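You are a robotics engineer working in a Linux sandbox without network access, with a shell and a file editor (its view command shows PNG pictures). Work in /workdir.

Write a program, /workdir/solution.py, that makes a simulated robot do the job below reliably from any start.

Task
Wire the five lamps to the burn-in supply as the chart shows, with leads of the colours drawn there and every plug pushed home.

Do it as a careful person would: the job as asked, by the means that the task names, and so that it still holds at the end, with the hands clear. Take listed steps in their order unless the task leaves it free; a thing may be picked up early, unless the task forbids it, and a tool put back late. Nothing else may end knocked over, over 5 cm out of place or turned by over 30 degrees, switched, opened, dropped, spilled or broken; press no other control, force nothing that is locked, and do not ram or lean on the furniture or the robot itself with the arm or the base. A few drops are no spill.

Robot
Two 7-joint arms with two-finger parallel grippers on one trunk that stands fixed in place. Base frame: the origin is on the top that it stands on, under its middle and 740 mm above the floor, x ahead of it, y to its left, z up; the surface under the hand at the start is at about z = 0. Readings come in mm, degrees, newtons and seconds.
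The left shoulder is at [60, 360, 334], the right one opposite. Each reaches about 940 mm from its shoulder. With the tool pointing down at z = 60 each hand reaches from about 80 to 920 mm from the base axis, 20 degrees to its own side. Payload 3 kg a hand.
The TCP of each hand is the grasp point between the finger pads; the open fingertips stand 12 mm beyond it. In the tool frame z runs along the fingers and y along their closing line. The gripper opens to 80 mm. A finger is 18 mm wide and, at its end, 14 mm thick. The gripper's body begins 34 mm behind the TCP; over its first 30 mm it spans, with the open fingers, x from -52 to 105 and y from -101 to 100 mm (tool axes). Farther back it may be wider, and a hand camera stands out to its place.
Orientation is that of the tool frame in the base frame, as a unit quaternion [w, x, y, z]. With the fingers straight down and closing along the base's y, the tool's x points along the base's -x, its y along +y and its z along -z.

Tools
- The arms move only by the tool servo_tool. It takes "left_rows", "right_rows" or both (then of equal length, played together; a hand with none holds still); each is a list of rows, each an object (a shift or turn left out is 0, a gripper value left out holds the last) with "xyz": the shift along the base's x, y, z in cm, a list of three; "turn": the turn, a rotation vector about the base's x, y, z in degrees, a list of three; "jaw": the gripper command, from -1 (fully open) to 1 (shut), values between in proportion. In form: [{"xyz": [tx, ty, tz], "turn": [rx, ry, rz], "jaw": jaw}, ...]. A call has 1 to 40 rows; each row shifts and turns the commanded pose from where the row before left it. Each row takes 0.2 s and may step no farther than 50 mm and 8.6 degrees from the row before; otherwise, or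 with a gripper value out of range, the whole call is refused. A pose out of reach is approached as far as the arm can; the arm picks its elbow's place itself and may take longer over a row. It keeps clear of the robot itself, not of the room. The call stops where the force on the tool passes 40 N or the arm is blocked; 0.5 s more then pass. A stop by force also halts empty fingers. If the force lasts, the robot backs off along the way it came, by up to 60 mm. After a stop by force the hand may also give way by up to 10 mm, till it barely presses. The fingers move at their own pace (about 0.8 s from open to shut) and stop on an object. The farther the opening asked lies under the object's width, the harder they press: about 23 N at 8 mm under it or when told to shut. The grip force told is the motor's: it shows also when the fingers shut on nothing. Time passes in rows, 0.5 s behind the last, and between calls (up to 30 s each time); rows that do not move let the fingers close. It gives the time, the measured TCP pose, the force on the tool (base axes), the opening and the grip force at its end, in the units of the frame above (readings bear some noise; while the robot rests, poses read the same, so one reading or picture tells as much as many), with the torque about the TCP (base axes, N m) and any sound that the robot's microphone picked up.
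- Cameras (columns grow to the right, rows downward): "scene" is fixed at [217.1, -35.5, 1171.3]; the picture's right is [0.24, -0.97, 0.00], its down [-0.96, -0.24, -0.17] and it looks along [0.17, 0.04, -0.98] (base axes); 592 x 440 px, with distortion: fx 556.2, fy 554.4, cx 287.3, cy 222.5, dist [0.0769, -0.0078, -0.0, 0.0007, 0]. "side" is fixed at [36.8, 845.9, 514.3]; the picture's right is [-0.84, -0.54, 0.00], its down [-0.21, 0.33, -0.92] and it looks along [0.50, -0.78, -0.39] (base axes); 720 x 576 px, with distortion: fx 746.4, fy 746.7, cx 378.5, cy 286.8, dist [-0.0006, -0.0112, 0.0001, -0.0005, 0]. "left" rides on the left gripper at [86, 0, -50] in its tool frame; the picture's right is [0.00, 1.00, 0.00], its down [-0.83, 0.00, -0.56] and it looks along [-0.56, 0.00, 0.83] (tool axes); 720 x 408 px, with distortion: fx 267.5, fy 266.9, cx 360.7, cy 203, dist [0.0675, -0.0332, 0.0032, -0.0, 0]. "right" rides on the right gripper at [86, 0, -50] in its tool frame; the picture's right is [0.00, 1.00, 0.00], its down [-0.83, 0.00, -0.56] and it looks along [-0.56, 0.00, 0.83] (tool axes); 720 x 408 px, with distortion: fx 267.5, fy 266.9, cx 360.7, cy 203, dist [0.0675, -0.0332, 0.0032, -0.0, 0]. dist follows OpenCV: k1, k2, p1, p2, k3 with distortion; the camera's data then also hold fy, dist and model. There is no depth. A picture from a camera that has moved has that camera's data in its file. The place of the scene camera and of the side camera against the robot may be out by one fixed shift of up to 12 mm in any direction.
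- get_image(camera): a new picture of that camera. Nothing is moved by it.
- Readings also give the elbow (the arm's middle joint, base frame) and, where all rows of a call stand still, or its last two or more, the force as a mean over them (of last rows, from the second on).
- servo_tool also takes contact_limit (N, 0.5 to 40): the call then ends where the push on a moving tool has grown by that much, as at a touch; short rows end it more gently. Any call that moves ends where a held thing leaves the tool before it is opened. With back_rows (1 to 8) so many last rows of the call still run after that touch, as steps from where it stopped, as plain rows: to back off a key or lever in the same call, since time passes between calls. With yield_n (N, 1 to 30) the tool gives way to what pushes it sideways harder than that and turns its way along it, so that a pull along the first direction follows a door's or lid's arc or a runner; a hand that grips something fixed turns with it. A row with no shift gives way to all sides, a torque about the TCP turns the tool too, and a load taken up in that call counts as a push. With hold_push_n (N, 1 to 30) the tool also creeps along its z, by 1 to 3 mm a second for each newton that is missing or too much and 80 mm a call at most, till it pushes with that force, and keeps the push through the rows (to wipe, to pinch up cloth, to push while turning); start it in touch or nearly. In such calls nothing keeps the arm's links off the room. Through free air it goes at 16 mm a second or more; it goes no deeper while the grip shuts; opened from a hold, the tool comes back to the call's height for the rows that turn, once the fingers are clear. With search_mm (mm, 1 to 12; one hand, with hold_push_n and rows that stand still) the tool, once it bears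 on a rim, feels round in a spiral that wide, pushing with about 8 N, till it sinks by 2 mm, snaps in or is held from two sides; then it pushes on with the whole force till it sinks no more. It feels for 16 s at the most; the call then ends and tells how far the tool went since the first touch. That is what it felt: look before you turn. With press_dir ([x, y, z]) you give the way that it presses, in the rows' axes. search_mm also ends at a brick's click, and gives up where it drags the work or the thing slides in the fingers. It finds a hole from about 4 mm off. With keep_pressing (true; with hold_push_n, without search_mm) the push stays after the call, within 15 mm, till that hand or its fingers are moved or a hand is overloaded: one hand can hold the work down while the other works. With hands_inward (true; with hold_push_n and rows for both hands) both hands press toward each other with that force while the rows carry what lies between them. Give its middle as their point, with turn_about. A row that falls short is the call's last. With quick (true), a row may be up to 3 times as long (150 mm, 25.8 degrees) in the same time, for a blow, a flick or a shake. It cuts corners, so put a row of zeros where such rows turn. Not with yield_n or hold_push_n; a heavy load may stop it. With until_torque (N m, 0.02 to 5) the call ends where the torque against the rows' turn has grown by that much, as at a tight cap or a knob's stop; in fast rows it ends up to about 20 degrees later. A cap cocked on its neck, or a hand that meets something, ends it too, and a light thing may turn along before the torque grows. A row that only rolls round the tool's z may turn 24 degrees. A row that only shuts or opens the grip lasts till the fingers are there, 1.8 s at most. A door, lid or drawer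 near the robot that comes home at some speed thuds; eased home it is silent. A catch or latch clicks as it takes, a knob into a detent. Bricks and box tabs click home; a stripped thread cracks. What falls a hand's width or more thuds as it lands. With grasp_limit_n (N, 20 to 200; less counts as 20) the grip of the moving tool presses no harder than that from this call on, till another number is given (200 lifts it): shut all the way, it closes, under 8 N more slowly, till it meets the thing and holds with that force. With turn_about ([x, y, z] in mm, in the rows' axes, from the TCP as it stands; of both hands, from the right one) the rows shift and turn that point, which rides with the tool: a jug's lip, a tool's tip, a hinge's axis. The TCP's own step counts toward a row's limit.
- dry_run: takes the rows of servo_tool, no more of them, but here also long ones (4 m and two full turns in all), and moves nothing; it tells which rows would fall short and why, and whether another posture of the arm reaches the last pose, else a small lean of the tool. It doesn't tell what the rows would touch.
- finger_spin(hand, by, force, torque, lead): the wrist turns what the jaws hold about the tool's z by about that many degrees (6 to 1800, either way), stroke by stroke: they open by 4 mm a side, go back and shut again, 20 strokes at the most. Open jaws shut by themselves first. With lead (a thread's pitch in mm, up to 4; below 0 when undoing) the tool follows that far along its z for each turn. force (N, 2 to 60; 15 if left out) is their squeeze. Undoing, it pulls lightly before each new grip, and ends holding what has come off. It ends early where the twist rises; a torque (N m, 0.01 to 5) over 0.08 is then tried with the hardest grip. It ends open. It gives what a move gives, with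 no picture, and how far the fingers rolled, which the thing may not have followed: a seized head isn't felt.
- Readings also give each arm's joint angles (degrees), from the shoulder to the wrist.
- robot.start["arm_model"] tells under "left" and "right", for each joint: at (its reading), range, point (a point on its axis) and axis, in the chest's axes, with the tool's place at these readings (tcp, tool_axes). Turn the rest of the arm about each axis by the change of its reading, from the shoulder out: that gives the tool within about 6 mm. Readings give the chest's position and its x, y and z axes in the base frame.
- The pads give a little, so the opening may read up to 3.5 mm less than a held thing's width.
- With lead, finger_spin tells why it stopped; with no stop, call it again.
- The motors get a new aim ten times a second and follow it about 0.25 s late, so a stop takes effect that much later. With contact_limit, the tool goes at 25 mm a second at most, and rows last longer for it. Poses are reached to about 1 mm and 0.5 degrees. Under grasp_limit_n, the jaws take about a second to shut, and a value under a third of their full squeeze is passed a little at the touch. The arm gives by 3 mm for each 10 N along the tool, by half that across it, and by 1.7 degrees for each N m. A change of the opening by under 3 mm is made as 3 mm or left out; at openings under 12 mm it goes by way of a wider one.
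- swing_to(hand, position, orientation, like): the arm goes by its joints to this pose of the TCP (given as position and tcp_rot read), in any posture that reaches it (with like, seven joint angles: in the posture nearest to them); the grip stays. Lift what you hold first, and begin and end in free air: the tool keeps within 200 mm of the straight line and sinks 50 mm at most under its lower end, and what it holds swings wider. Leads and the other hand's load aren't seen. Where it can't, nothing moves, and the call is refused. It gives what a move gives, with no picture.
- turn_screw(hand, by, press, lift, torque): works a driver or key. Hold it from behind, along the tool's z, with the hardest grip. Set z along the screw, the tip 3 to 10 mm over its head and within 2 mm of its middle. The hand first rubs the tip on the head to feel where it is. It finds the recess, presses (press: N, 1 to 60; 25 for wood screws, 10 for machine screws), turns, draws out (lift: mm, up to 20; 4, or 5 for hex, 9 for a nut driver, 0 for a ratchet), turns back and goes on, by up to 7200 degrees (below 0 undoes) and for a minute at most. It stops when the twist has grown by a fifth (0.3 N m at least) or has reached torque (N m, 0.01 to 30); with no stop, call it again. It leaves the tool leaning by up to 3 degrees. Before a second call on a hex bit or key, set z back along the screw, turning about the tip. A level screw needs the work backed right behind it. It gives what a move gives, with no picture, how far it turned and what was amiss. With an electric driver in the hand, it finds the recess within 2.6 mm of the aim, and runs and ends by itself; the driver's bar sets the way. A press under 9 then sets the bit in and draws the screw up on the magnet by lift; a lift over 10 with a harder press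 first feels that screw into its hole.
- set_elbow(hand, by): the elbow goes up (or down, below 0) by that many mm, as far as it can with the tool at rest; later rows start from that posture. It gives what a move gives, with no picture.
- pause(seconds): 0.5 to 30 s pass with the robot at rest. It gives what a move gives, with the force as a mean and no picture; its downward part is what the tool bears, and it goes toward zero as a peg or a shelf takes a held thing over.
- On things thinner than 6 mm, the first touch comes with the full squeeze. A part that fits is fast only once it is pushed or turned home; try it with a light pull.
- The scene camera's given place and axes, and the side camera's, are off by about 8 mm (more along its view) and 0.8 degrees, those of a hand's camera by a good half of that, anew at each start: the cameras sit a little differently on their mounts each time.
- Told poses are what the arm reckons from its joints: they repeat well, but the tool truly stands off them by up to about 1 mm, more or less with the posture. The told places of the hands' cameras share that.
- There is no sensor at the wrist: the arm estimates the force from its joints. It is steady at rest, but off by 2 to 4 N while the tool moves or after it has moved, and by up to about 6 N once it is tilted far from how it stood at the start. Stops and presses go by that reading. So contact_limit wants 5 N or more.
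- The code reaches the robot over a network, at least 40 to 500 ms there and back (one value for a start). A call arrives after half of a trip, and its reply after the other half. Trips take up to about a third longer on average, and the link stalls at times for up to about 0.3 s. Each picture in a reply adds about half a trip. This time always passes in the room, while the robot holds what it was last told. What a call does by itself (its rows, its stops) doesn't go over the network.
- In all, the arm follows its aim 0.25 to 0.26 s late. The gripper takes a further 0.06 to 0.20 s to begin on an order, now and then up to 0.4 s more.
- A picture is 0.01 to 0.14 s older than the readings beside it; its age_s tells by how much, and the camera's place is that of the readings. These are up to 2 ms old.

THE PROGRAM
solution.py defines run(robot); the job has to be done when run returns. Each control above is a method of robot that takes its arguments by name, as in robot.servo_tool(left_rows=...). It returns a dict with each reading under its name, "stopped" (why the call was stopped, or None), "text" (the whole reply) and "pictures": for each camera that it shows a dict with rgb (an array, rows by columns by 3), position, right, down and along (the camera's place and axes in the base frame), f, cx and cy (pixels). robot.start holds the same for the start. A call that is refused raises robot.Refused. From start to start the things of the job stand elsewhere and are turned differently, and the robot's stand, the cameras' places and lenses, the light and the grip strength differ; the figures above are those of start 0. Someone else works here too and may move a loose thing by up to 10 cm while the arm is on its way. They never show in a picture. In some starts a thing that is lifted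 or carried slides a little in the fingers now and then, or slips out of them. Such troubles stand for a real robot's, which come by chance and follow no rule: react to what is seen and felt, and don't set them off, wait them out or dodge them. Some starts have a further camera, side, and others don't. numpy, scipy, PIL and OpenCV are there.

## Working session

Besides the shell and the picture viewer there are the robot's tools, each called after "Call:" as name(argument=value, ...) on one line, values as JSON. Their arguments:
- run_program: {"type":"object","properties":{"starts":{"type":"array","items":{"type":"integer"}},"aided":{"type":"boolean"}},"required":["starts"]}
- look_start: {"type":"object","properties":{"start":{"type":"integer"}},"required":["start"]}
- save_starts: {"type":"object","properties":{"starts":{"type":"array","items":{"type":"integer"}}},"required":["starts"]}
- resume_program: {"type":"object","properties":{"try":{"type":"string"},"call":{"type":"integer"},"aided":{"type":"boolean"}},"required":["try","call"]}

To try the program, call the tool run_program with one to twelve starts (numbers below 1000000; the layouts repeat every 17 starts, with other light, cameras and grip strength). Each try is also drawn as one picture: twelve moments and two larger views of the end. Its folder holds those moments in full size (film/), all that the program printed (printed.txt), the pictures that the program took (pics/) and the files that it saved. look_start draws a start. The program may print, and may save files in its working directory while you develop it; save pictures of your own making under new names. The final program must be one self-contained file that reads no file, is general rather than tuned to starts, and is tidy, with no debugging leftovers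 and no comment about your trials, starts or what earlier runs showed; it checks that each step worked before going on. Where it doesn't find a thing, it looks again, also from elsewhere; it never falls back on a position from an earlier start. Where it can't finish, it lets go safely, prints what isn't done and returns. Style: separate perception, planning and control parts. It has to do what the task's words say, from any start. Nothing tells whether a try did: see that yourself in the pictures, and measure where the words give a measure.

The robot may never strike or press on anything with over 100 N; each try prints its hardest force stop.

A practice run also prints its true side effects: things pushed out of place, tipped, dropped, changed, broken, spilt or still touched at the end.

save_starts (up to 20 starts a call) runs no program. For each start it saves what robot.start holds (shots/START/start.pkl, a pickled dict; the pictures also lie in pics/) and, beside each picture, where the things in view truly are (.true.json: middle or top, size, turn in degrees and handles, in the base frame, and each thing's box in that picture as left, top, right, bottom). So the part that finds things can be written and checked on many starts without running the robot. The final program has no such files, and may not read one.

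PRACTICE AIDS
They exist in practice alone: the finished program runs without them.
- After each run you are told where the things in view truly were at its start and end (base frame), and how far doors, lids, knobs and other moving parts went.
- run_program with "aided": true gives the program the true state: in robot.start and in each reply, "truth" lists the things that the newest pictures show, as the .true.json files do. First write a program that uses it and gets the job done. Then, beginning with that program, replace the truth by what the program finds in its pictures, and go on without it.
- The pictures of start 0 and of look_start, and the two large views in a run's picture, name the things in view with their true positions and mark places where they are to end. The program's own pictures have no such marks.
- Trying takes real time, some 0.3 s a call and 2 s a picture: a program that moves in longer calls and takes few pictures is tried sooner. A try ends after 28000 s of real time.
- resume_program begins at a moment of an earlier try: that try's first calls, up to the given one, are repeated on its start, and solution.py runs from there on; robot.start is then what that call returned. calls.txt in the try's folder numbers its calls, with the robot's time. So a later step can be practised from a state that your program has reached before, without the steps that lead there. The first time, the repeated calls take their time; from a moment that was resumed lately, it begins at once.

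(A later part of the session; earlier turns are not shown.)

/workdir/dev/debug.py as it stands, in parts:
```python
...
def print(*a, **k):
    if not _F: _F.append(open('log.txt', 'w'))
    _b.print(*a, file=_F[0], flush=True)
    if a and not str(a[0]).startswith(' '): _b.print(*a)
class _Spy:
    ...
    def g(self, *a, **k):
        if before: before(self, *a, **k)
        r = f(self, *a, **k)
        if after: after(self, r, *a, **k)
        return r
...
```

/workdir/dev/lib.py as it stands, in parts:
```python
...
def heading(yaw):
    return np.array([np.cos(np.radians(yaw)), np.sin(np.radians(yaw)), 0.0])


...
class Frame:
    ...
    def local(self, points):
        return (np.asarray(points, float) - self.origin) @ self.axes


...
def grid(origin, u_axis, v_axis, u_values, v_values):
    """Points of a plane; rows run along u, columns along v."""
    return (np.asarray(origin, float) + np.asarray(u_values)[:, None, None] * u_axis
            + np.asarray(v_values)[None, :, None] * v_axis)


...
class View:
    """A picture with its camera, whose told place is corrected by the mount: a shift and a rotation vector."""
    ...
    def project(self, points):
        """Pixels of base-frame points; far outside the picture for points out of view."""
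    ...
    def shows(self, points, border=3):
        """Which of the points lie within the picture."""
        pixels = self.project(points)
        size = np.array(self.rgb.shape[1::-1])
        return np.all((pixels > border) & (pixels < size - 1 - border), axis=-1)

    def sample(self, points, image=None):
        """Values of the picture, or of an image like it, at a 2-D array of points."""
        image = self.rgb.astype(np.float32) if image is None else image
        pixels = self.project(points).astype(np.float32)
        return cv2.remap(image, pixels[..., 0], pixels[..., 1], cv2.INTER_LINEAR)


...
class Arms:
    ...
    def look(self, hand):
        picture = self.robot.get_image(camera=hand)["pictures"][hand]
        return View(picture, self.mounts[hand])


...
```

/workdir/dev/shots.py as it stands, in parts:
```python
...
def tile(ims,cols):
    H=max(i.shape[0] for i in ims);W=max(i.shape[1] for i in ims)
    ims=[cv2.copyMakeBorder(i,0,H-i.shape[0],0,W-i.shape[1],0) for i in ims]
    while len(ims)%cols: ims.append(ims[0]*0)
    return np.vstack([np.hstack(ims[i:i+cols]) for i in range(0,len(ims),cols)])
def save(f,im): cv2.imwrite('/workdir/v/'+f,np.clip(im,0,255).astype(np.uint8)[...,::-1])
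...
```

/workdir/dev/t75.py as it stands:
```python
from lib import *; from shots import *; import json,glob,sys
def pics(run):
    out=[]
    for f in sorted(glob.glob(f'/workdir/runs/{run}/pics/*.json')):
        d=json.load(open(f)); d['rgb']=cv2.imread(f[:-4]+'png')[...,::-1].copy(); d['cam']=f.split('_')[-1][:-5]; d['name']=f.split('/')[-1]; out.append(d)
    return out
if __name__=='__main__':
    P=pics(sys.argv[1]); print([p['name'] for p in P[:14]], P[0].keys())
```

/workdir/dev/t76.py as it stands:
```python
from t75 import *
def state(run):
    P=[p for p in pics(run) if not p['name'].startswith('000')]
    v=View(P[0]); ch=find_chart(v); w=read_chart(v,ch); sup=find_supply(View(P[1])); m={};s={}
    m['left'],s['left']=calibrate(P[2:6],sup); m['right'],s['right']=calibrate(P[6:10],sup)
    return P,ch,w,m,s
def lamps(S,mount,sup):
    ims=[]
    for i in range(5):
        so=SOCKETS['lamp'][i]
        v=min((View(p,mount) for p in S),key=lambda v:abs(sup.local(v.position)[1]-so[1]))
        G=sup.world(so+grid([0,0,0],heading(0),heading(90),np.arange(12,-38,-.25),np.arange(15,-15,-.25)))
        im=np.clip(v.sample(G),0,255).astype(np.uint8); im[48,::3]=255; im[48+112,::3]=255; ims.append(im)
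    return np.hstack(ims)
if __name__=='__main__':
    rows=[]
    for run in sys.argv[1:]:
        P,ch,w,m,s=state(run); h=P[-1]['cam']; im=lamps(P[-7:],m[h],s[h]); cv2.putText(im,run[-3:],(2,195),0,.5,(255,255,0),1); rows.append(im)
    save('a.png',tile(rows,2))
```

```bash
cd /workdir/dev; cat > t78.py <<'E'
# front surveys + close looks of a plain run
from t76 import *
run=sys.argv[1]; a,b=int(sys.argv[2]),int(sys.argv[3])
P,ch,w,m,s=state(run); sup=s['left']
calls=[l.split() for l in open(f'/workdir/runs/{run}/calls.txt')]; G_=[c for c in calls if c[3]=='get_image']
print(len(P),len(G_))
groups=[]
for p,c in zip(P[10:],G_[10:]):
    pos=np.array(p['position']); p['call']=int(c[0]); p['t']=c[1]
    loc=sup.local(pos)
    if pos[2]>380:
        if abs(loc[1])<20 and loc[0]<-100: groups.append([[p],[]])
        elif groups: groups[-1][0].append(p)
    elif groups: groups[-1][1].append(p)
print(len(groups),[(k,g[0][0]['call'],len(g[1])) for k,g in enumerate(groups)])
st=2.2; xs=np.arange(600,70,-st); ys=np.arange(360,-600,-st); G=grid([0,0,5],heading(0),heading(90),xs,ys); px=lambda p:(int((360-p[1])/st),int((600-p[0])/st)); ims=[]
for k,(shots,close) in list(enumerate(groups))[a:b]:
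    im=np.zeros(G.shape,np.float32); best=np.full(G.shape[:2],1e9)
    for p in shots[:3] if len(shots)<4 else [shots[0],shots[1],shots[4]]:
        v=View(p); d=np.linalg.norm((G-v.position)[...,:2]*[.5,1],axis=-1); d[~(v.shows(G)&(v.project(G)[...,1]<v.finger_row))]=1e9
        c=v.sample(G); c*=np.array([170,160,135])/np.median(c[d<1e8],axis=0); im[d<best]=c[d<best]; best=np.minimum(best,d)
    im=np.clip(im,0,255).astype(np.uint8)
    for p in close[:3]:
        told=np.array([p['right'],p['down'],p['along']]).T; tcp=np.array(p['position'])+told@np.array([0,43.4,89.7]); cv2.circle(im,px(tcp),8,(255,255,0),1)
    cv2.putText(im,f"{k} #{shots[0]['call']} n{len(shots)} {close[0]['cam'] if close else ''}",(4,14),0,.5,(0,255,255),1); ims.append(im)
save('a.png',tile(ims,4))
E
python3 t78.py 057_start287 0 20
```

```text
208 208
47 [(0, 27, 1), (1, 55, 1), (2, 81, 1), (3, 109, 0), (4, 111, 1), (5, 143, 1), (6, 169, 1), (7, 203, 2), (8, 244, 1), (9, 270, 8), (10, 317, 1), (11, 328, 1), (12, 351, 1), (13, 373, 1), (14, 382, 1), (15, 404, 1), (16, 427, 1), (17, 449, 1), (18, 472, 1), (19, 495, 1), (20, 518, 1), (21, 541, 0), (22, 550, 1), (23, 595, 1), (24, 618, 1), (25, 641, 1), (26, 664, 1), (27, 687, 1), (28, 710, 1), (29, 733, 1), (30, 756, 1), (31, 779, 1), (32, 802, 1), (33, 825, 1), (34, 847, 1), (35, 870, 1), (36, 893, 1), (37, 916, 1), (38, 939, 1), (39, 962, 1), (40, 988, 1), (41, 1013, 1), (42, 1041, 1), (43, 1070, 1), (44, 1096, 1), (45, 1120, 1), (46, 1144, 1)]Traceback (most recent call last):
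  File "/workdir/dev/t78.py", line 19, in <module>
    for p in shots[:3] if len(shots)<4 else [shots[0],shots[1],shots[4]]:
                                                               ~~~~~^^^
IndexError: list index out of range
```

View /workdir/v/a.png

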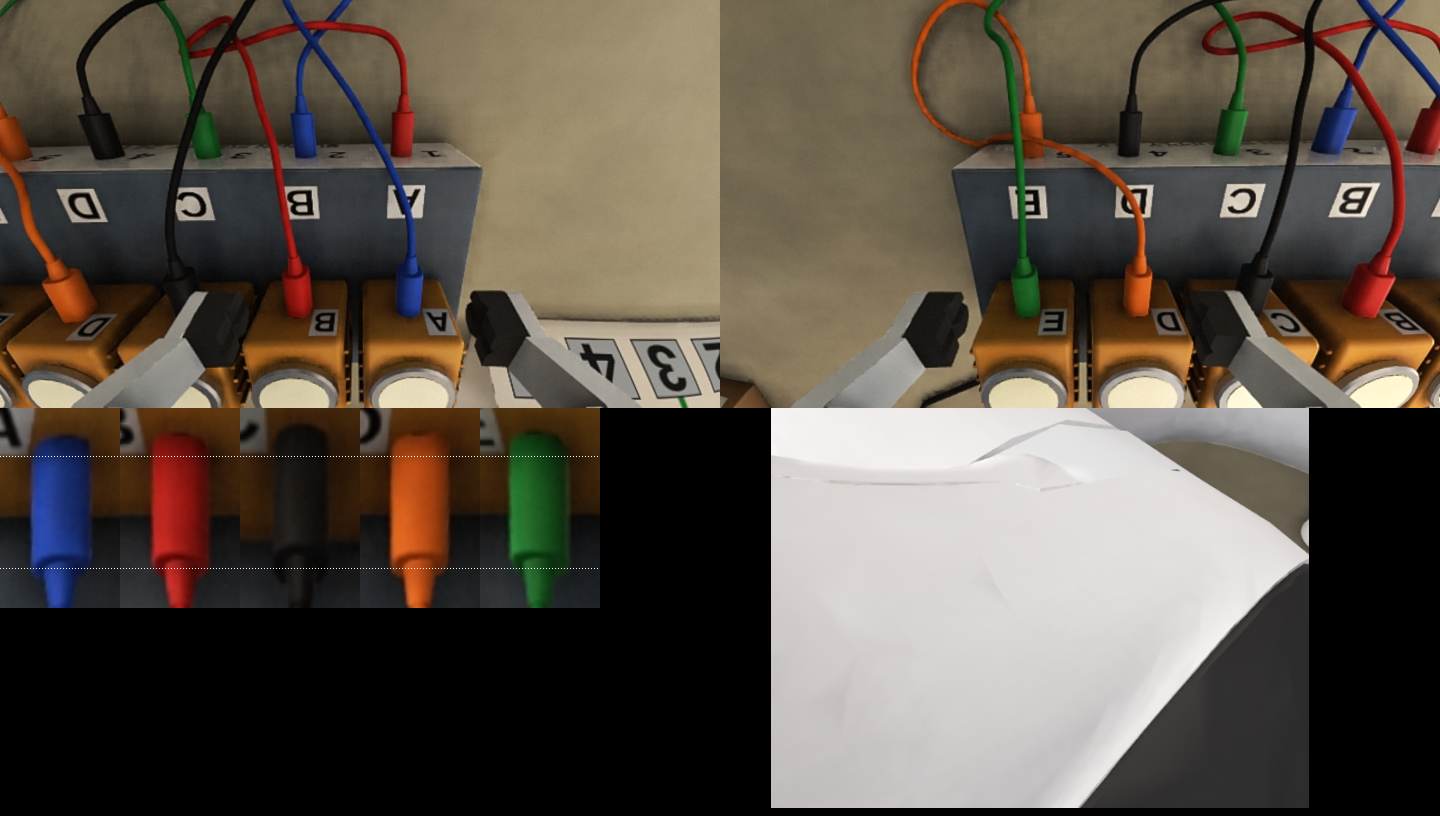

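```bash
cd /workdir/dev; sed -i 's/if len(shots)<4 else/if len(shots)<5 else/' t78.py; sed -i 's/for k,(shots,close) in list(enumerate(groups))\[a:b\]:/for k,(shots,close) in [(k,groups[k]) for k in map(int,sys.argv[2].split(","))]:/; s/; a,b=int(sys.argv\[2\]),int(sys.argv\[3\])//' t78.py; python3 t78.py 057_start287 7,8,9,10,11,12,13,14,15,17,20,22,23,25,30,36,38,39,40,41 >/dev/null; sed -n '733,757p' ../runs/057_start287/calls.txt | tr '\n' ';'
```

```text
733 2044.9 s get_image;734 2047.3 s servo_tool;735 2048.7 s servo_tool;736 2050.8 s servo_tool;737 2051.8 s servo_tool;738 2054.1 s servo_tool;739 2054.2 s dry_run;740 2062.2 s servo_tool;741 2064.2 s servo_tool;742 2065.6 s servo_tool;743 2067.3 s servo_tool;744 2067.4 s dry_run;745 2074.7 s servo_tool;746 2078.1 s servo_tool;747 2078.1 s get_image;748 2081.8 s servo_tool;749 2081.9 s get_image;750 2085.1 s swing_to;751 2090.4 s servo_tool;752 2090.5 s get_image;753 2092.9 s swing_to;754 2093.8 s dry_run;755 2099.8 s servo_tool;756 2099.8 s get_image;757 2101.5 s servo_tool;
```

View /workdir/v/a.png

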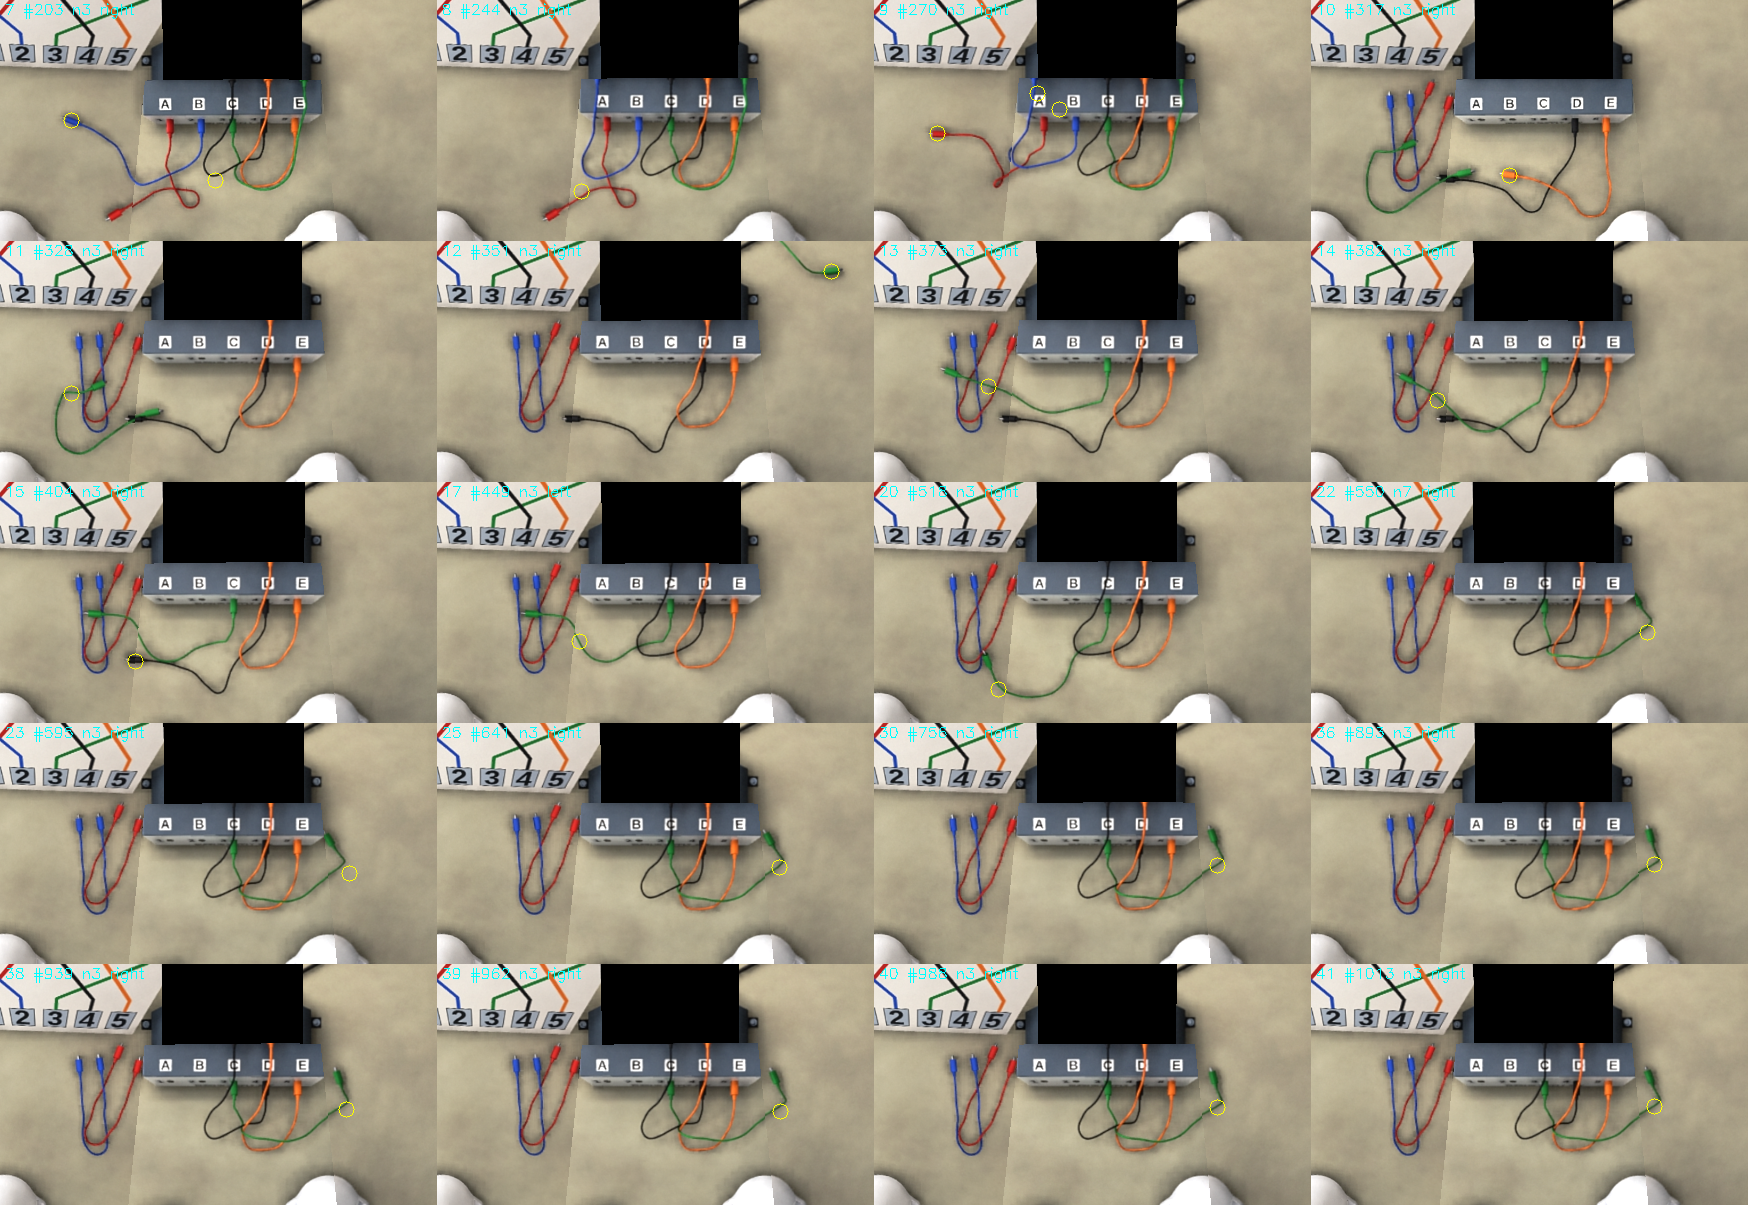

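```bash
cd /workdir; wc -l src/*.py; cat src/20_plan.py
```

```text
  197 src/00_head.py
   59 src/10_view.py
   73 src/11_supply.py
   55 src/12_chart.py
  111 src/13_leads.py
   89 src/14_scene.py
  510 src/20_plan.py
  149 src/30_arms.py
  454 src/40_job.py
 1697 total
# ----------------------------------------------------------------------------------------------------------------------
# Planning
# ----------------------------------------------------------------------------------------------------------------------


class Hold(namedtuple("Hold", "colour hand pose opening cost place yaw plug ahead", defaults=(0.0,))):
    """A hand's hold on what lies at a place, along a yaw: a plug, or a cable with the nearer plug so far ahead."""


class Task(namedtuple("Task", "cost hold way connects spot", defaults=(False, None))):
    """A hold and a way to carry it: to the table, or to a socket, laying the lead's other plug on a spot."""


VARIANTS = sorted((abs(aside) / 20 + abs(skew) / 15, aside, skew)
                  for aside in (0, 8, -8, 16, -16, 25, -25) for skew in (0, 12, -12, 24, -24))
HAND_POINTS = np.vstack([
    lattice(np.linspace(-30, 30, 5), np.linspace(-101, 101, 17), (-34,)),
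    lattice((-30, 30), np.linspace(-101, 101, 7), (-70, -135)),
    lattice((-52,), np.linspace(-40, 40, 9), (-36, -70, -110)),
    lattice((55, 80, 105), (-18, 18), (-34, -70)),
    [70 * heading(yaw) - z * UP for yaw in range(0, 360, 45) for z in (170, 250)]])


def hand_clearance(poses, solids, opening=GRASP_OPENING):
    """For each pose, how far the hand stays from the solids."""
    half = opening / 2
    shape = np.vstack([HAND_POINTS, lattice((-9, 9), (-half - 14, -half, half, half + 14), (11, -8)),
                       lattice((-11, 11), (-half - 26, half + 26), (-22,))])
    points = np.array([shape @ pose.axes.T + pose.xyz for pose in poses]).reshape(-1, len(shape), 3)
    return np.min([solid.clearance(points).min(axis=1) for solid in solids], axis=0)


def from_shoulder(hand, pose):
    """Range, bearing and height of the wrist from the shoulder."""
    offset = pose.xyz - WRIST * pose.axes[:, 2] - SHOULDER * [1, SIDE[hand], 1]
    return np.hypot(*offset[:2]), bearing(offset), offset[2]


def wound(hand, pose):
    """The same pose, with its yaw counted the way round that this wrist can turn."""
    azimuth = from_shoulder(hand, pose)[1]
    return pose._replace(yaw=azimuth + SIDE[hand] * (wrap(SIDE[hand] * (pose.yaw - azimuth) + 45) - 45))


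def reach_margin(hand, pose):
    """Roughly by how many mm a pose, and the way down to it, lie within the arm's range."""
    distance, azimuth, height = from_shoulder(hand, pose)
    twist = SIDE[hand] * (wound(hand, pose).yaw - azimuth)
    folded = np.hypot(max(distance - 88, 0), max(height, 0)) - 192
    stretched = 700 - np.hypot(distance - 88, max(abs(height), 150))
    across = np.interp(distance, [450, 650], [85, 72]) + SIDE[hand] * azimuth
    return min(folded, distance - 200, stretched, 2 * (twist + 200), 2 * (105 - twist), 8 * across,
               4 * (95 - abs(azimuth)))


def aloof(hand, pose, berth):
    """The pose, pushed away from the other arm's shoulder if it lies nearer to it than the berth."""
    away = (pose.xyz - SHOULDER * [1, -SIDE[hand], 1]) * [1, 1, 0]
    return pose.shifted(away * (berth / np.linalg.norm(away) - 1)) if np.linalg.norm(away) < berth else pose


def arc(hand, start, goal):
    """Poses from start to goal that go round the shoulders and not across them."""
    shoulder = SHOULDER * [1, SIDE[hand], 0]
    first, last = (np.array([np.hypot(*(pose.xyz - shoulder)[:2]), bearing(pose.xyz - shoulder), pose.xyz[2],
                             pose.yaw, pose.pitch]) for pose in (start, goal))
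    count = int(max(np.linalg.norm(goal.xyz - start.xyz) / 110, abs(goal.yaw - start.yaw) / 31)) + 1
    between = [Pose(shoulder + distance * heading(azimuth) + z * UP, yaw, pitch)
               for distance, azimuth, z, yaw, pitch in np.linspace(first, last, count + 1)[1:-1]]
    return [aloof(hand, pose, LOW_BERTH) for pose in between] + [goal]


def ascent(hand, pose, height):
    """Poses that rise from a pose to a height, bearing away from the other arm's shoulder near the top."""
    clear, z = aloof(hand, pose, HIGH_BERTH), pose.xyz[2]
    if clear is pose or height <= OVER_LAMPS:
        return [pose.at_height(height)]
    return [pose.at_height(max(OVER_LAMPS, z)), clear.at_height(max(OVER_LAMPS + 60, z)), clear.at_height(height)]


def hoist(hand, pose, height):
    """Poses that lift a whole lead to a height, and on till others that hang on it fall off."""
    rise = ascent(hand, pose, height)
    inward = -heading(from_shoulder(hand, rise[-1])[1])
    tops = [rise[-1].shifted(HOIST * UP + shift * inward) for shift in range(0, 201, 20)]
    return rise + [top for top in tops if reach_margin(hand, top) > 20][:1]


def retraced(way, place):
    """The poses of a way that come before a place on it, the last one first."""
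    gaps = [np.linalg.norm(line(start.xyz, goal.xyz) - place, axis=1).min() for start, goal in zip(way, way[1:])]
    return way[int(np.argmin(gaps or [0]))::-1]


def crowding(pose, opening, marks, beyond=16.0):
    """How many marks lie where the fingers would close, or so far beyond their inner faces."""
    local = Frame(*pose.xyz[:2], pose.yaw).local(marks)
    return int(((np.abs(local[:, 0]) < 13) & (np.abs(local[:, 1]) < opening / 2 + beyond)).sum())


def grasp_pose(xyz, yaw):
    """The pose in which the fingers stand round a plug that lies at a place."""
    return Pose(np.r_[(xyz - GRASP_BEHIND * heading(yaw))[:2], GRASP_HEIGHT], yaw)


def pinch_pose(xyz, yaw, pitch):
    """The pose in which the fingers' lowest edge stands just over the table at a place."""
    tip = np.array([-8.0 * np.sign(pitch), 0.0, 12.0])
    return Pose(np.r_[xyz[:2], 1.0] - Pose(xyz, yaw, pitch).axes @ tip, yaw, pitch)


def comfort_of(ease):
    """The worth of a place for a plug that the hand can take by so many mm. A plug lands up to 25 mm off its aim."""
    return 2 * np.minimum(ease, 40) + 3 * np.minimum(ease - 25, 0)


def outline(plug):
    """Points along both sides of a plug."""
    along = line(plug.xyz - PLUG_BACK * heading(plug.yaw), plug.xyz + 20 * heading(plug.yaw), 3.0)
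    return np.vstack([along + side * heading(plug.yaw + 90) for side in (-5, 5)])


def bend_side(scene, plug):
    """1 where the lead bends round to the plug's left, -1 where to its right."""
    local = Frame(*plug.xyz[:2], plug.yaw).local(scene.cable_of(plug))
    steps = np.diff(local[:, :2], axis=0)
    if len(steps) < 40:
        return np.sign(np.median(Frame(*plug.xyz[:2], plug.yaw).local(scene.marks[plug.colour])[:, 1]))
    return -np.sign(np.sum(wrap(np.diff([bearing(step) for step in steps]))[20:45]))


class Planner:
    """Chooses what to take hold of and where to put it."""

    def __init__(self, supplies, chart, wiring):
        self.supplies, self.wiring = supplies, wiring
        self.supply = supplies["left"]
        self.fixed = supply_solids(self.supply) + [chart_solid(chart)] + ROBOT_SOLIDS
        self.in_socket = {end: Solid(self.supply.world(self.socket(*end) + box((-42, -9, -9), (0, 9, 9))))
                          for end in product(COLOURS, SOCKETS)}
        self.plugged = {}       # the ends that are home, as (colour, row), in order, with the hand that put each in
        self.failures = []      # the holds that went wrong
        self.used_spots = []    # where leads were laid, as (colour, place)
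        self.on_top = None      # the lead that was moved last
        self.stuck = []         # the leads that are being freed
        self.overhangs = []     # pairs of leads, the first of which was found hanging before the other's socket

    def socket(self, colour, row):
        return SOCKETS[row][self.wiring[colour][row]]

    def solids(self):
        return self.fixed + [self.in_socket[end] for end in self.plugged]

    def next_row(self, colour):
        return "lamp" if (colour, "supply") in self.plugged else "supply"

    def undone(self):
        return [colour for colour in COLOURS if any((colour, row) not in self.plugged for row in SOCKETS)]

    def blockers(self, colour):
        """The other leads whose supply sockets are still empty and lie under this one's finished loop."""
        first, last = sorted(self.wiring[colour].values())
        return [lead for lead in COLOURS if lead != colour and (lead, "supply") not in self.plugged
                and (first <= self.wiring[lead]["supply"] <= last or (colour, lead) in self.overhangs)]

    def overhang(self, scene, colour):
        """The finished lead whose loop hangs right before this one's supply socket, or None."""
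        foot = self.supply.world(self.socket(colour, "supply") * [0, 1, 0] + PLUG_RADIUS * UP)
        gaps = {lead: scene.tree([lead]).query(foot, 4)[0][-1] for lead in COLOURS if lead not in self.undone()}
        return min((lead for lead in gaps if gaps[lead] < 30), key=gaps.get, default=None)

    def waits(self, colour):
        """0 if a lead could be wired straight through, 1 if it would wait for others that can, else 2."""
        filled, blockers = {colour}, self.blockers(colour)
        for _ in COLOURS:
            filled |= {lead for lead in COLOURS if filled.issuperset(self.blockers(lead))}
        return bool(blockers) + (not filled.issuperset(blockers))

    def begun(self):
        """The leads that have one end plugged in."""
        return [colour for colour in self.undone() if self.anchor(colour) is not None]

    def awaited(self):
        """The leads that those which are begun have to wait for, directly or not."""
        leads = set(self.begun())
        for _ in COLOURS:
            leads |= {lead for colour in leads for lead in self.blockers(colour)}
        return [colour for colour in COLOURS if colour in leads and colour not in self.begun()]

    def wanted(self, any_lead=False):
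        """The leads to choose from now.

        A lamp's cable would hang in the way of the supply sockets under it, so these are filled first.
        Apart from that, a lead that is begun is finished before others are.
        """
        ready = [colour for colour in self.begun() if self.next_row(colour) == "supply" or not self.blockers(colour)]
        free = [colour for colour in self.undone() if colour not in self.begun()]
        stuck = [colour for colour in self.undone() if colour in self.stuck]
        return stuck or ready or (free if any_lead else self.awaited() or free)

    def delay(self, scene, colour):
        """The cost of doing this lead before the others. Leads that lie waiting get tangled, so few should."""
        if colour in self.begun():
            return -6.0 * (colour == self.on_top)
        x, y, _ = self.supply.local(scene.marks[colour]).T
        in_the_way = np.sum((x > -170) & (x < 0) & (np.abs(y) < 215)) > 60
        crossed = scene.touches(colour, [lead for lead in self.undone() if lead != colour], 6.0)
        aside = bool(self.begun()) and colour not in self.awaited()
        waiting = self.waits(colour) * (1.5 + 3 * bool(self.begun()) + 1.5 * crossed)
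        return waiting + 5 * aside - 6 * in_the_way - 4 * (colour == self.on_top)

    def to_unplug(self, scene):
        """The end to pull out where no lead can be taken, or None: the last one laid over them, then their own."""
        def reluctance(end):
            hold = self.seated_hold(*end, [self.plugged[end]])
            return self.bad_luck(hold.hand, hold.place), hold.colour not in self.stuck

        leads = self.wanted()
        ends = [(colour, row) for colour, row in reversed(self.plugged)
                if (row == "lamp" or (colour, "lamp") not in self.plugged)
                and (colour in leads or scene.touches(colour, leads, 25.0))]
        return min(ends, key=reluctance, default=None)

    def anchor(self, colour):
        """Where the cable leaves the lead's plugged end, or None."""
        for row in SOCKETS:
            if (colour, row) in self.plugged:
                return self.supply.world(self.socket(colour, row) - [PLUG_FRONT + PLUG_END, 0, 0])
        return None

    def seat(self, hand, colour, back=0.0, up=0.0, row=None):
        """The hand's pose with a plug of the lead home, the next one if no row is given; or so far back and up."""
        offset = [-PLUG_FRONT - GRASP_BEHIND - back, 0, GRASP_HEIGHT - PLUG_RADIUS + up]
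        supply = self.supplies[hand]
        return Pose(supply.world(self.socket(colour, row or self.next_row(colour)) + offset), supply.yaw)

    def seated_hold(self, colour, row, hands=HANDS):
        """A hold on a plug that is in its socket, by that one of the hands which reaches it best."""
        hand = max(hands, key=lambda hand: reach_margin(hand, self.seat(hand, colour, STAND_OFF, row=row)))
        pose = self.seat(hand, colour, back=4.0, row=row)
        return Hold(colour, hand, pose, GRASP_OPENING, 0.0, pose.xyz, pose.yaw, Plug(colour, pose.xyz, pose.yaw, 1.0))

    def hands_for(self, colour):
        """The hands that reach the lead's next socket."""
        return [hand for hand in HANDS if reach_margin(hand, self.seat(hand, colour, STAND_OFF)) > 0]

    def lookouts(self, hand, front, wide):
        """Poses from which a hand surveys its side of the table, each with the corners of the patch that it maps."""
        (x, y, _), side = self.supply.origin, SIDE[hand]
        stops = [(pose_at(x - 60, y, 380, 0, 25), (60, x + 60), 0, 420)] if front else []
        stops.append((pose_at(x + 50, y + 350 * side, 380, -90 * side, 20), (100, 730), 390, 240))
        if wide:
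            stops.append((pose_at(x + 260, y + 250 * side, 380, 0, 25), (x, 780), 250, 300))
            stops.append((pose_at(x + 50, y + 560 * side, 380, -90 * side, 25), (60, 730), 570, 160))
        return [(pose, (near, y + out * side - half), (far, y + out * side + half))
                for pose, (near, far), out, half in stops]

    def inspection(self, hand):
        """Poses from which a hand sees the supply's plugs from above and close by."""
        supply = self.supplies[hand]
        return [Pose(supply.world([46 + 18 * (-1) ** count, SIDE[hand] * y, INSPECTION_HEIGHT]), supply.yaw, 10)
                for count, y in enumerate(range(-150, 151, 50))]

    def inspector(self):
        """The hand that reaches these poses better."""
        return max(HANDS, key=lambda hand: min(reach_margin(hand, pose) for pose in self.inspection(hand)))

    def bad_luck(self, hand, place):
        """How often a hold near this place has failed."""
        return sum((1.0 if hand == hold.hand else 0.5) for hold in self.failures
                   if np.linalg.norm((hold.place - place)[:2]) < 15)

    def elusive(self, colour):
        """Whether most of the last holds that failed were on this lead."""
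        return sum(hold.colour == colour for hold in self.failures[-3:]) >= 2

    def times_laid(self, colour, spot):
        """How often this lead has been laid near a spot before."""
        return sum(lead == colour and np.linalg.norm(spot - old) < 100 for lead, old in self.used_spots)

    def ease(self, poses, hands, opening=GRASP_OPENING):
        """For each pose, by roughly how many mm the best of the hands can take it."""
        reach = [max(reach_margin(hand, pose) for hand in hands) for pose in poses]
        return np.minimum(reach, hand_clearance(poses, self.solids(), opening) - CLEARANCE)

    def hold_at(self, scene, colour, hand, square, place, plug=None, exact=False):
        """The best hold on what lies at a place, or None.

        Where the square pose has no room, wide-open fingers come down askew or off to a side, and turn it or draw it
        along as they shut. A cable that they would catch together with a plug makes that hold a poor one.
        """
        solids, best = self.solids(), None
        if reach_margin(hand, square) < -30 or hand_clearance([square], solids)[0] < -35:
            return None
        bodies = np.vstack([NOWHERE] + [outline(neighbour) for neighbour in scene.plugs if neighbour is not plug])
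        own = scene.marks[colour]
        marks = np.vstack([scene.others(colour), own[np.abs(Frame(*place[:2], square.yaw).local(own)[:, 1]) > 12]])
        for cost, aside, skew in VARIANTS:
            if best and best.cost < cost or exact and cost > 1.25:
                break
            yaw = square.yaw + skew
            pose = wound(hand, square._replace(yaw=yaw).shifted(aside * heading(yaw + 90)))
            opening = min(GRASP_OPENING + 2 * abs(aside) + abs(skew) / 3, 79)
            reach = reach_margin(hand, pose)
            if reach < 0 or crowding(pose, opening, bodies):
                continue
            room = hand_clearance([pose], solids, opening)[0] - CLEARANCE
            if room > 0:
                clutter = crowding(pose, opening, marks)
                catches = crowding(pose, opening, marks, 6.0) > 15
                cost += min(clutter / 5, 3) + 2 * catches if plug else clutter / 3
                cost += max(0, 1 - reach / 50) + max(0, 0.5 - room / 20)
                if not best or cost < best.cost:
                    best = Hold(colour, hand, pose, opening, cost, place, square.yaw, plug)
        return best and best._replace(cost=best.cost + 3 * self.bad_luck(hand, place))

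    def grasp(self, scene, plug, hand, exact):
        """The best hold on a plug, or None. One that is to push the plug home has to be exact."""
        hold = self.hold_at(scene, plug.colour, hand, grasp_pose(plug.xyz, plug.yaw), plug.xyz, plug, exact)
        return hold and hold._replace(cost=hold.cost + 4 * (1 - plug.score))

    def pinch(self, scene, colour, hand, near, yaw, pitch):
        """The best hold on a lead's cable where it passes nearest to a place, or None."""
        piece = scene.piece(colour, near)
        if not piece:
            return None
        middle, along, blur = piece
        hold = self.hold_at(scene, colour, hand, pinch_pose(middle, yaw + wrap(2 * (along - yaw)) / 2, pitch), middle)
        return hold and hold._replace(cost=hold.cost + 1 + abs(pitch) / 25 + 4 * max(0, blur - 0.15))

    def grasps(self, scene, colour):
        """Holds on a lead's loose plugs that the same hand can then push home, the best first."""
        free, holds = self.anchor(colour) is None, []
        for plug in scene.plugs_of(colour)[:2 if free else 1]:
            against_bend = free and bend_side(scene, plug) * self.socket(colour, "supply")[1] < 0
            options = [self.grasp(scene, plug, hand, True) for hand in self.hands_for(colour)]
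            holds += [hold._replace(cost=hold.cost + 0.5 * against_bend) for hold in options if hold]
        return sorted(holds, key=lambda hold: hold.cost)

    def free_lane(self, lane):
        """Whether a lead can lie along these points: on the open table and clear of what stands on it."""
        points = lane * [1, 1, 0] + PLUG_RADIUS * UP
        return (on_open_table(self.supply, points, 60.0).all() and WORK_AREA.clearance(points).max() < 0
                and min(solid.clearance(points).min() for solid in self.fixed) > 20)

    def hanging_pose(self, spot):
        """The hand's pose that hangs a lead's free plug over a spot."""
        return Pose(np.r_[spot[:2] + HANG_BEHIND * heading(self.supply.yaw)[:2], HANG_HEIGHT], self.supply.yaw)

    def parking(self, scene, hold):
        """A few costs and spots for the free plug of a lead whose other one goes to the supply, the best first.

        The cable is laid nearly taut, as a slack one curls up and draws the plug back.
        """
        socket = self.socket(hold.colour, "supply") * [0, 1, 0] + PLUG_RADIUS * UP
        tail, front = self.supply.world(socket + [[-38, 0, 0], [-120, 0, 0]])
        marks, side = cKDTree(scene.others(hold.colour)), bend_side(scene, hold.plug)
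        plugs = scene.other_plugs(hold.colour)
        loose = scene.tree(colour for colour in self.undone() if colour != hold.colour)
        loops = scene.tree(colour for colour in COLOURS if colour not in self.undone())
        blockers = [self.socket(lead, "supply")[1] - socket[1] for lead in self.blockers(hold.colour)]
        ranked = []
        for angle, length in product(np.arange(60.0, 301.0, 2.5), np.arange(240.0, 341.0, 25.0)):
            spot = tail + length * heading(self.supply.yaw + angle)
            lane, way = line(spot, front), heading(bearing(spot - front))
            if reach_margin(hold.hand, self.hanging_pose(spot)) < 0 or not self.free_lane(lane):
                continue
            landings = [grasp_pose(spot - short * way - 14 * self.supply.axes[:, 0], bearing(way))
                        for short in (10, 28, 46)]
            comfort = comfort_of(self.ease(landings, HANDS)).mean()
            room = np.minimum(marks.query([pose.xyz for pose in landings])[0], 60)
            natural, used = side * np.sin(np.radians(angle)) > 0, self.times_laid(hold.colour, spot)
            covers, tangles = loose.query(lane)[0].min() < 15, np.sum(loops.query(lane)[0] < 30)
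            passes = sum(offset * np.sin(np.radians(angle)) > 0 for offset in blockers)
            worth = (comfort + room.mean() + min(plugs.query(lane)[0].min(), 50) + 10 * natural + 0.5 * length
                     - 60 * used - (180 if blockers else 15) * covers - 6 * tangles - 30 * passes
                     - 25 * np.sum(room[:2] < 20))
            ranked.append((max(0, 340 - worth) / 60 - worth / 1000, spot))
        return sorted(ranked, key=lambda pair: pair[0])[:16:4]

    def round_supply(self, hand, start, goal):
        """Poses from start to goal that lead a hanging lead past the supply's front and not over it."""
        ends, poses = self.supply.local([start.xyz, goal.xyz]), []
        for y in np.array([-1.0, 1.0]) * np.sign(ends[1, 1] - ends[0, 1]) * SUPPLY_BERTH[1]:
            part = (y - ends[0, 1]) / (ends[1, 1] - ends[0, 1] or np.inf)
            x, _, z = ends[0] + part * (ends[1] - ends[0])
            if 0 < part < 1 and x > SUPPLY_BERTH[0]:
                corner = self.supply.world([SUPPLY_BERTH[0], y, min(z, HANG_HEIGHT)])
                poses.append(Pose(corner, start.yaw + part * (goal.yaw - start.yaw), start.pitch))
        stops = [start, *(pose for pose in poses if reach_margin(hand, pose) > 0), goal]
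        return [pose for leg in zip(stops, stops[1:]) for pose in arc(hand, *leg)]

    def carry_way(self, hold, spot):
        """Poses that bring a held plug over its socket, laying the other one on the spot, if any, on the way."""
        hand, over = hold.hand, self.seat(hold.hand, hold.colour, STAND_OFF, 60)
        if spot is None:
            top = hold.pose.at_height(130)
            return [top, *self.round_supply(hand, top, over)]
        rise, hanging = hoist(hand, hold.pose, HANG_HEIGHT), self.hanging_pose(spot)
        down = hanging.at_height(HANG_HEIGHT - 80)
        return [*rise, *self.round_supply(hand, rise[-1], hanging), down, *arc(hand, down, over)]

    def connections(self, scene, colour, worst):
        """Tasks that take a plug of this lead to its socket, the best first."""
        tasks = []
        for hold in (hold for hold in self.grasps(scene, colour) if hold.cost < worst):
            spots = (self.parking(scene, hold) or [(4.0, None)]) if self.anchor(colour) is None else [(0.0, None)]
            for cost, spot in spots:
                way, seat = self.carry_way(hold, spot), self.seat(hold.hand, colour, STAND_OFF)
                if hand_clearance(way, self.fixed).min() > 0:
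                    tasks.append(Task(hold.cost + cost, hold, [*way, seat], True, spot))
        return sorted(tasks, key=lambda task: task.cost)

    def handles(self, scene, colour):
        """Holds by which a lead can be laid elsewhere: on a loose plug, or on the cable near one."""
        free = self.anchor(colour) is None
        holds = [self.grasp(scene, plug, hand, False)
                 for plug in scene.plugs_of(colour)[:2 if free else 1] for hand in HANDS]
        for piece in filter(None, (scene.piece(colour, place) for place in thinned(scene.marks[colour], 16.0))):
            middle, yaw, _ = piece
            length, yaw = min((scene.length_to_plug(colour, middle, way), way) for way in (yaw, yaw + 180))
            doubt = length > CABLE_LENGTH * 0.6
            if length < 45 or length > 160 and not free:
                continue
            for hand, sign, pitch in product(HANDS, (1, -1), PINCH_PITCHES):
                hold = self.pinch(scene, colour, hand, middle, yaw + 90 - 90 * sign, pitch)
                if hold:
                    holds.append(hold._replace(ahead=sign * (60.0 if doubt else length),
                                               cost=hold.cost + (3 if doubt else length / 100)))
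        return sorted(filter(None, holds), key=lambda hold: hold.cost)

    def landings(self, scene, colour):
        """Poses in which a loose plug of this lead would lie well to be grasped, each with its worth."""
        anchor = self.anchor(colour)
        if anchor is None:
            poses = [pose_at(x, y, PLUG_RADIUS, yaw) for x in range(200, 551, 50)
                     for y in range(-600, 601, 50) for yaw in range(-180, 180, 30)]
            roots = [pose.xyz - 300 * heading(pose.yaw) for pose in poses]
        else:
            tail = anchor * [1, 1, 0] + PLUG_RADIUS * UP
            front = self.supply.world([-120, self.supply.local(tail)[1], PLUG_RADIUS])
            spots = [tail + length * heading(self.supply.yaw + angle)
                     for angle in range(60, 301, 10) for length in (320, 280, 240)]
            poses, roots = [Pose(spot, bearing(spot - front)) for spot in spots], [front] * len(spots)
        ease = self.ease([grasp_pose(pose.xyz, pose.yaw) for pose in poses], self.hands_for(colour))
        marks, plugs, found = cKDTree(scene.others(colour)), scene.other_plugs(colour), []
        for pose, root, margin in zip(poses, roots, ease):
            lane = line(pose.xyz, root)
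            if margin > 0 and scene.seen(pose.xyz[None])[0] and self.free_lane(lane):
                gaps = marks.query(lane)[0]
                found.append((comfort_of(margin) + 1.5 * min(gaps[0], 50) + min(plugs.query(lane)[0].min(), 40)
                              - 2 * (gaps < 15).sum() - 50 * (gaps[0] < 25) - 40 * self.times_laid(colour, pose.xyz)
                              + 0.3 * min(0, 480 - np.abs(lane[:, 1]).max()), pose))
        return found

    def laying_way(self, hold, start, landing):
        """Poses that lift a hold and lay the lead out so that its nearer plug comes down at the landing; or none."""
        hand, slack, way = hold.hand, abs(hold.ahead), heading(landing.yaw)
        place = landing.xyz - max(slack - CABLE_RECOIL, 0) * way
        yaw = landing.yaw + 180 * (hold.ahead < 0)
        goal = wound(hand, pose_at(*place[:2], hold.pose.xyz[2] + 1, yaw, hold.pose.pitch))
        dangling = goal.shifted(0.9 * max(slack - 60, 0) * way + max(slack, 40) * UP)
        anchor = self.anchor(hold.colour)
        if anchor is None:
            height = max(HANG_HEIGHT - slack, dangling.xyz[2])
            over = dangling.shifted(-0.8 * (height - dangling.xyz[2]) * way).at_height(height)
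        else:
            over = dangling.at_height(max(dangling.xyz[2], TOW_HEIGHT))
        if min(reach_margin(hand, pose) for pose in (over, dangling, goal)) < 10:
            return []
        rise = (hoist if anchor is None else ascent)(hand, start, max(over.xyz[2], start.xyz[2] + 60))
        poses = [*rise, *self.round_supply(hand, rise[-1], over), *arc(hand, over, dangling), goal]
        if anchor is not None:
            tether = max(CABLE_LENGTH - slack - 20, np.linalg.norm(start.xyz - anchor) + 15)
            if max(np.linalg.norm(pose.xyz - anchor) for pose in poses) > tether:
                return []
        return poses if hand_clearance(poses[1:], self.solids()).min() > 0 else []

    def layings(self, hold, start, landings):
        """Landings with the ways to them, the best first."""
        def worth(entry):
            value, pose = entry
            twist = wound(hold.hand, pose._replace(yaw=pose.yaw + 180 * (hold.ahead < 0))).yaw - start.yaw
            return value - 0.05 * np.linalg.norm(pose.xyz - start.xyz) - 0.15 * abs(twist)

        for entry in sorted(landings, key=worth, reverse=True):
            way = self.laying_way(hold, start, entry[1])
            if way:
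                yield worth(entry), entry[1], way

    def moves(self, scene, colour, worst):
        """Tasks that lay this lead out afresh, the best first."""
        holds = [hold for hold in self.handles(scene, colour) if hold.cost < worst + 1]
        landings = self.landings(scene, colour) if holds else []
        for first in range(0, min(len(holds), 48), 12):
            options = [(25 * hold.cost - worth, Task(hold.cost + MOVING_COST, hold, way))
                       for hold in holds[first:first + 12]
                       for worth, _, way in islice(self.layings(hold, hold.pose, landings), 2)]
            yield from (task for _, task in sorted(options, key=lambda option: option[0]))

    def tasks(self, scene, leads, worst):
        """What can be done with these leads now, the most promising first."""
        def ranked(colour):
            delay = self.delay(scene, colour)
            for task in chain(self.connections(scene, colour, worst), self.moves(scene, colour, worst)):
                yield task._replace(cost=task.cost + delay)

        return merge(*map(ranked, leads), key=lambda task: task.cost)
```

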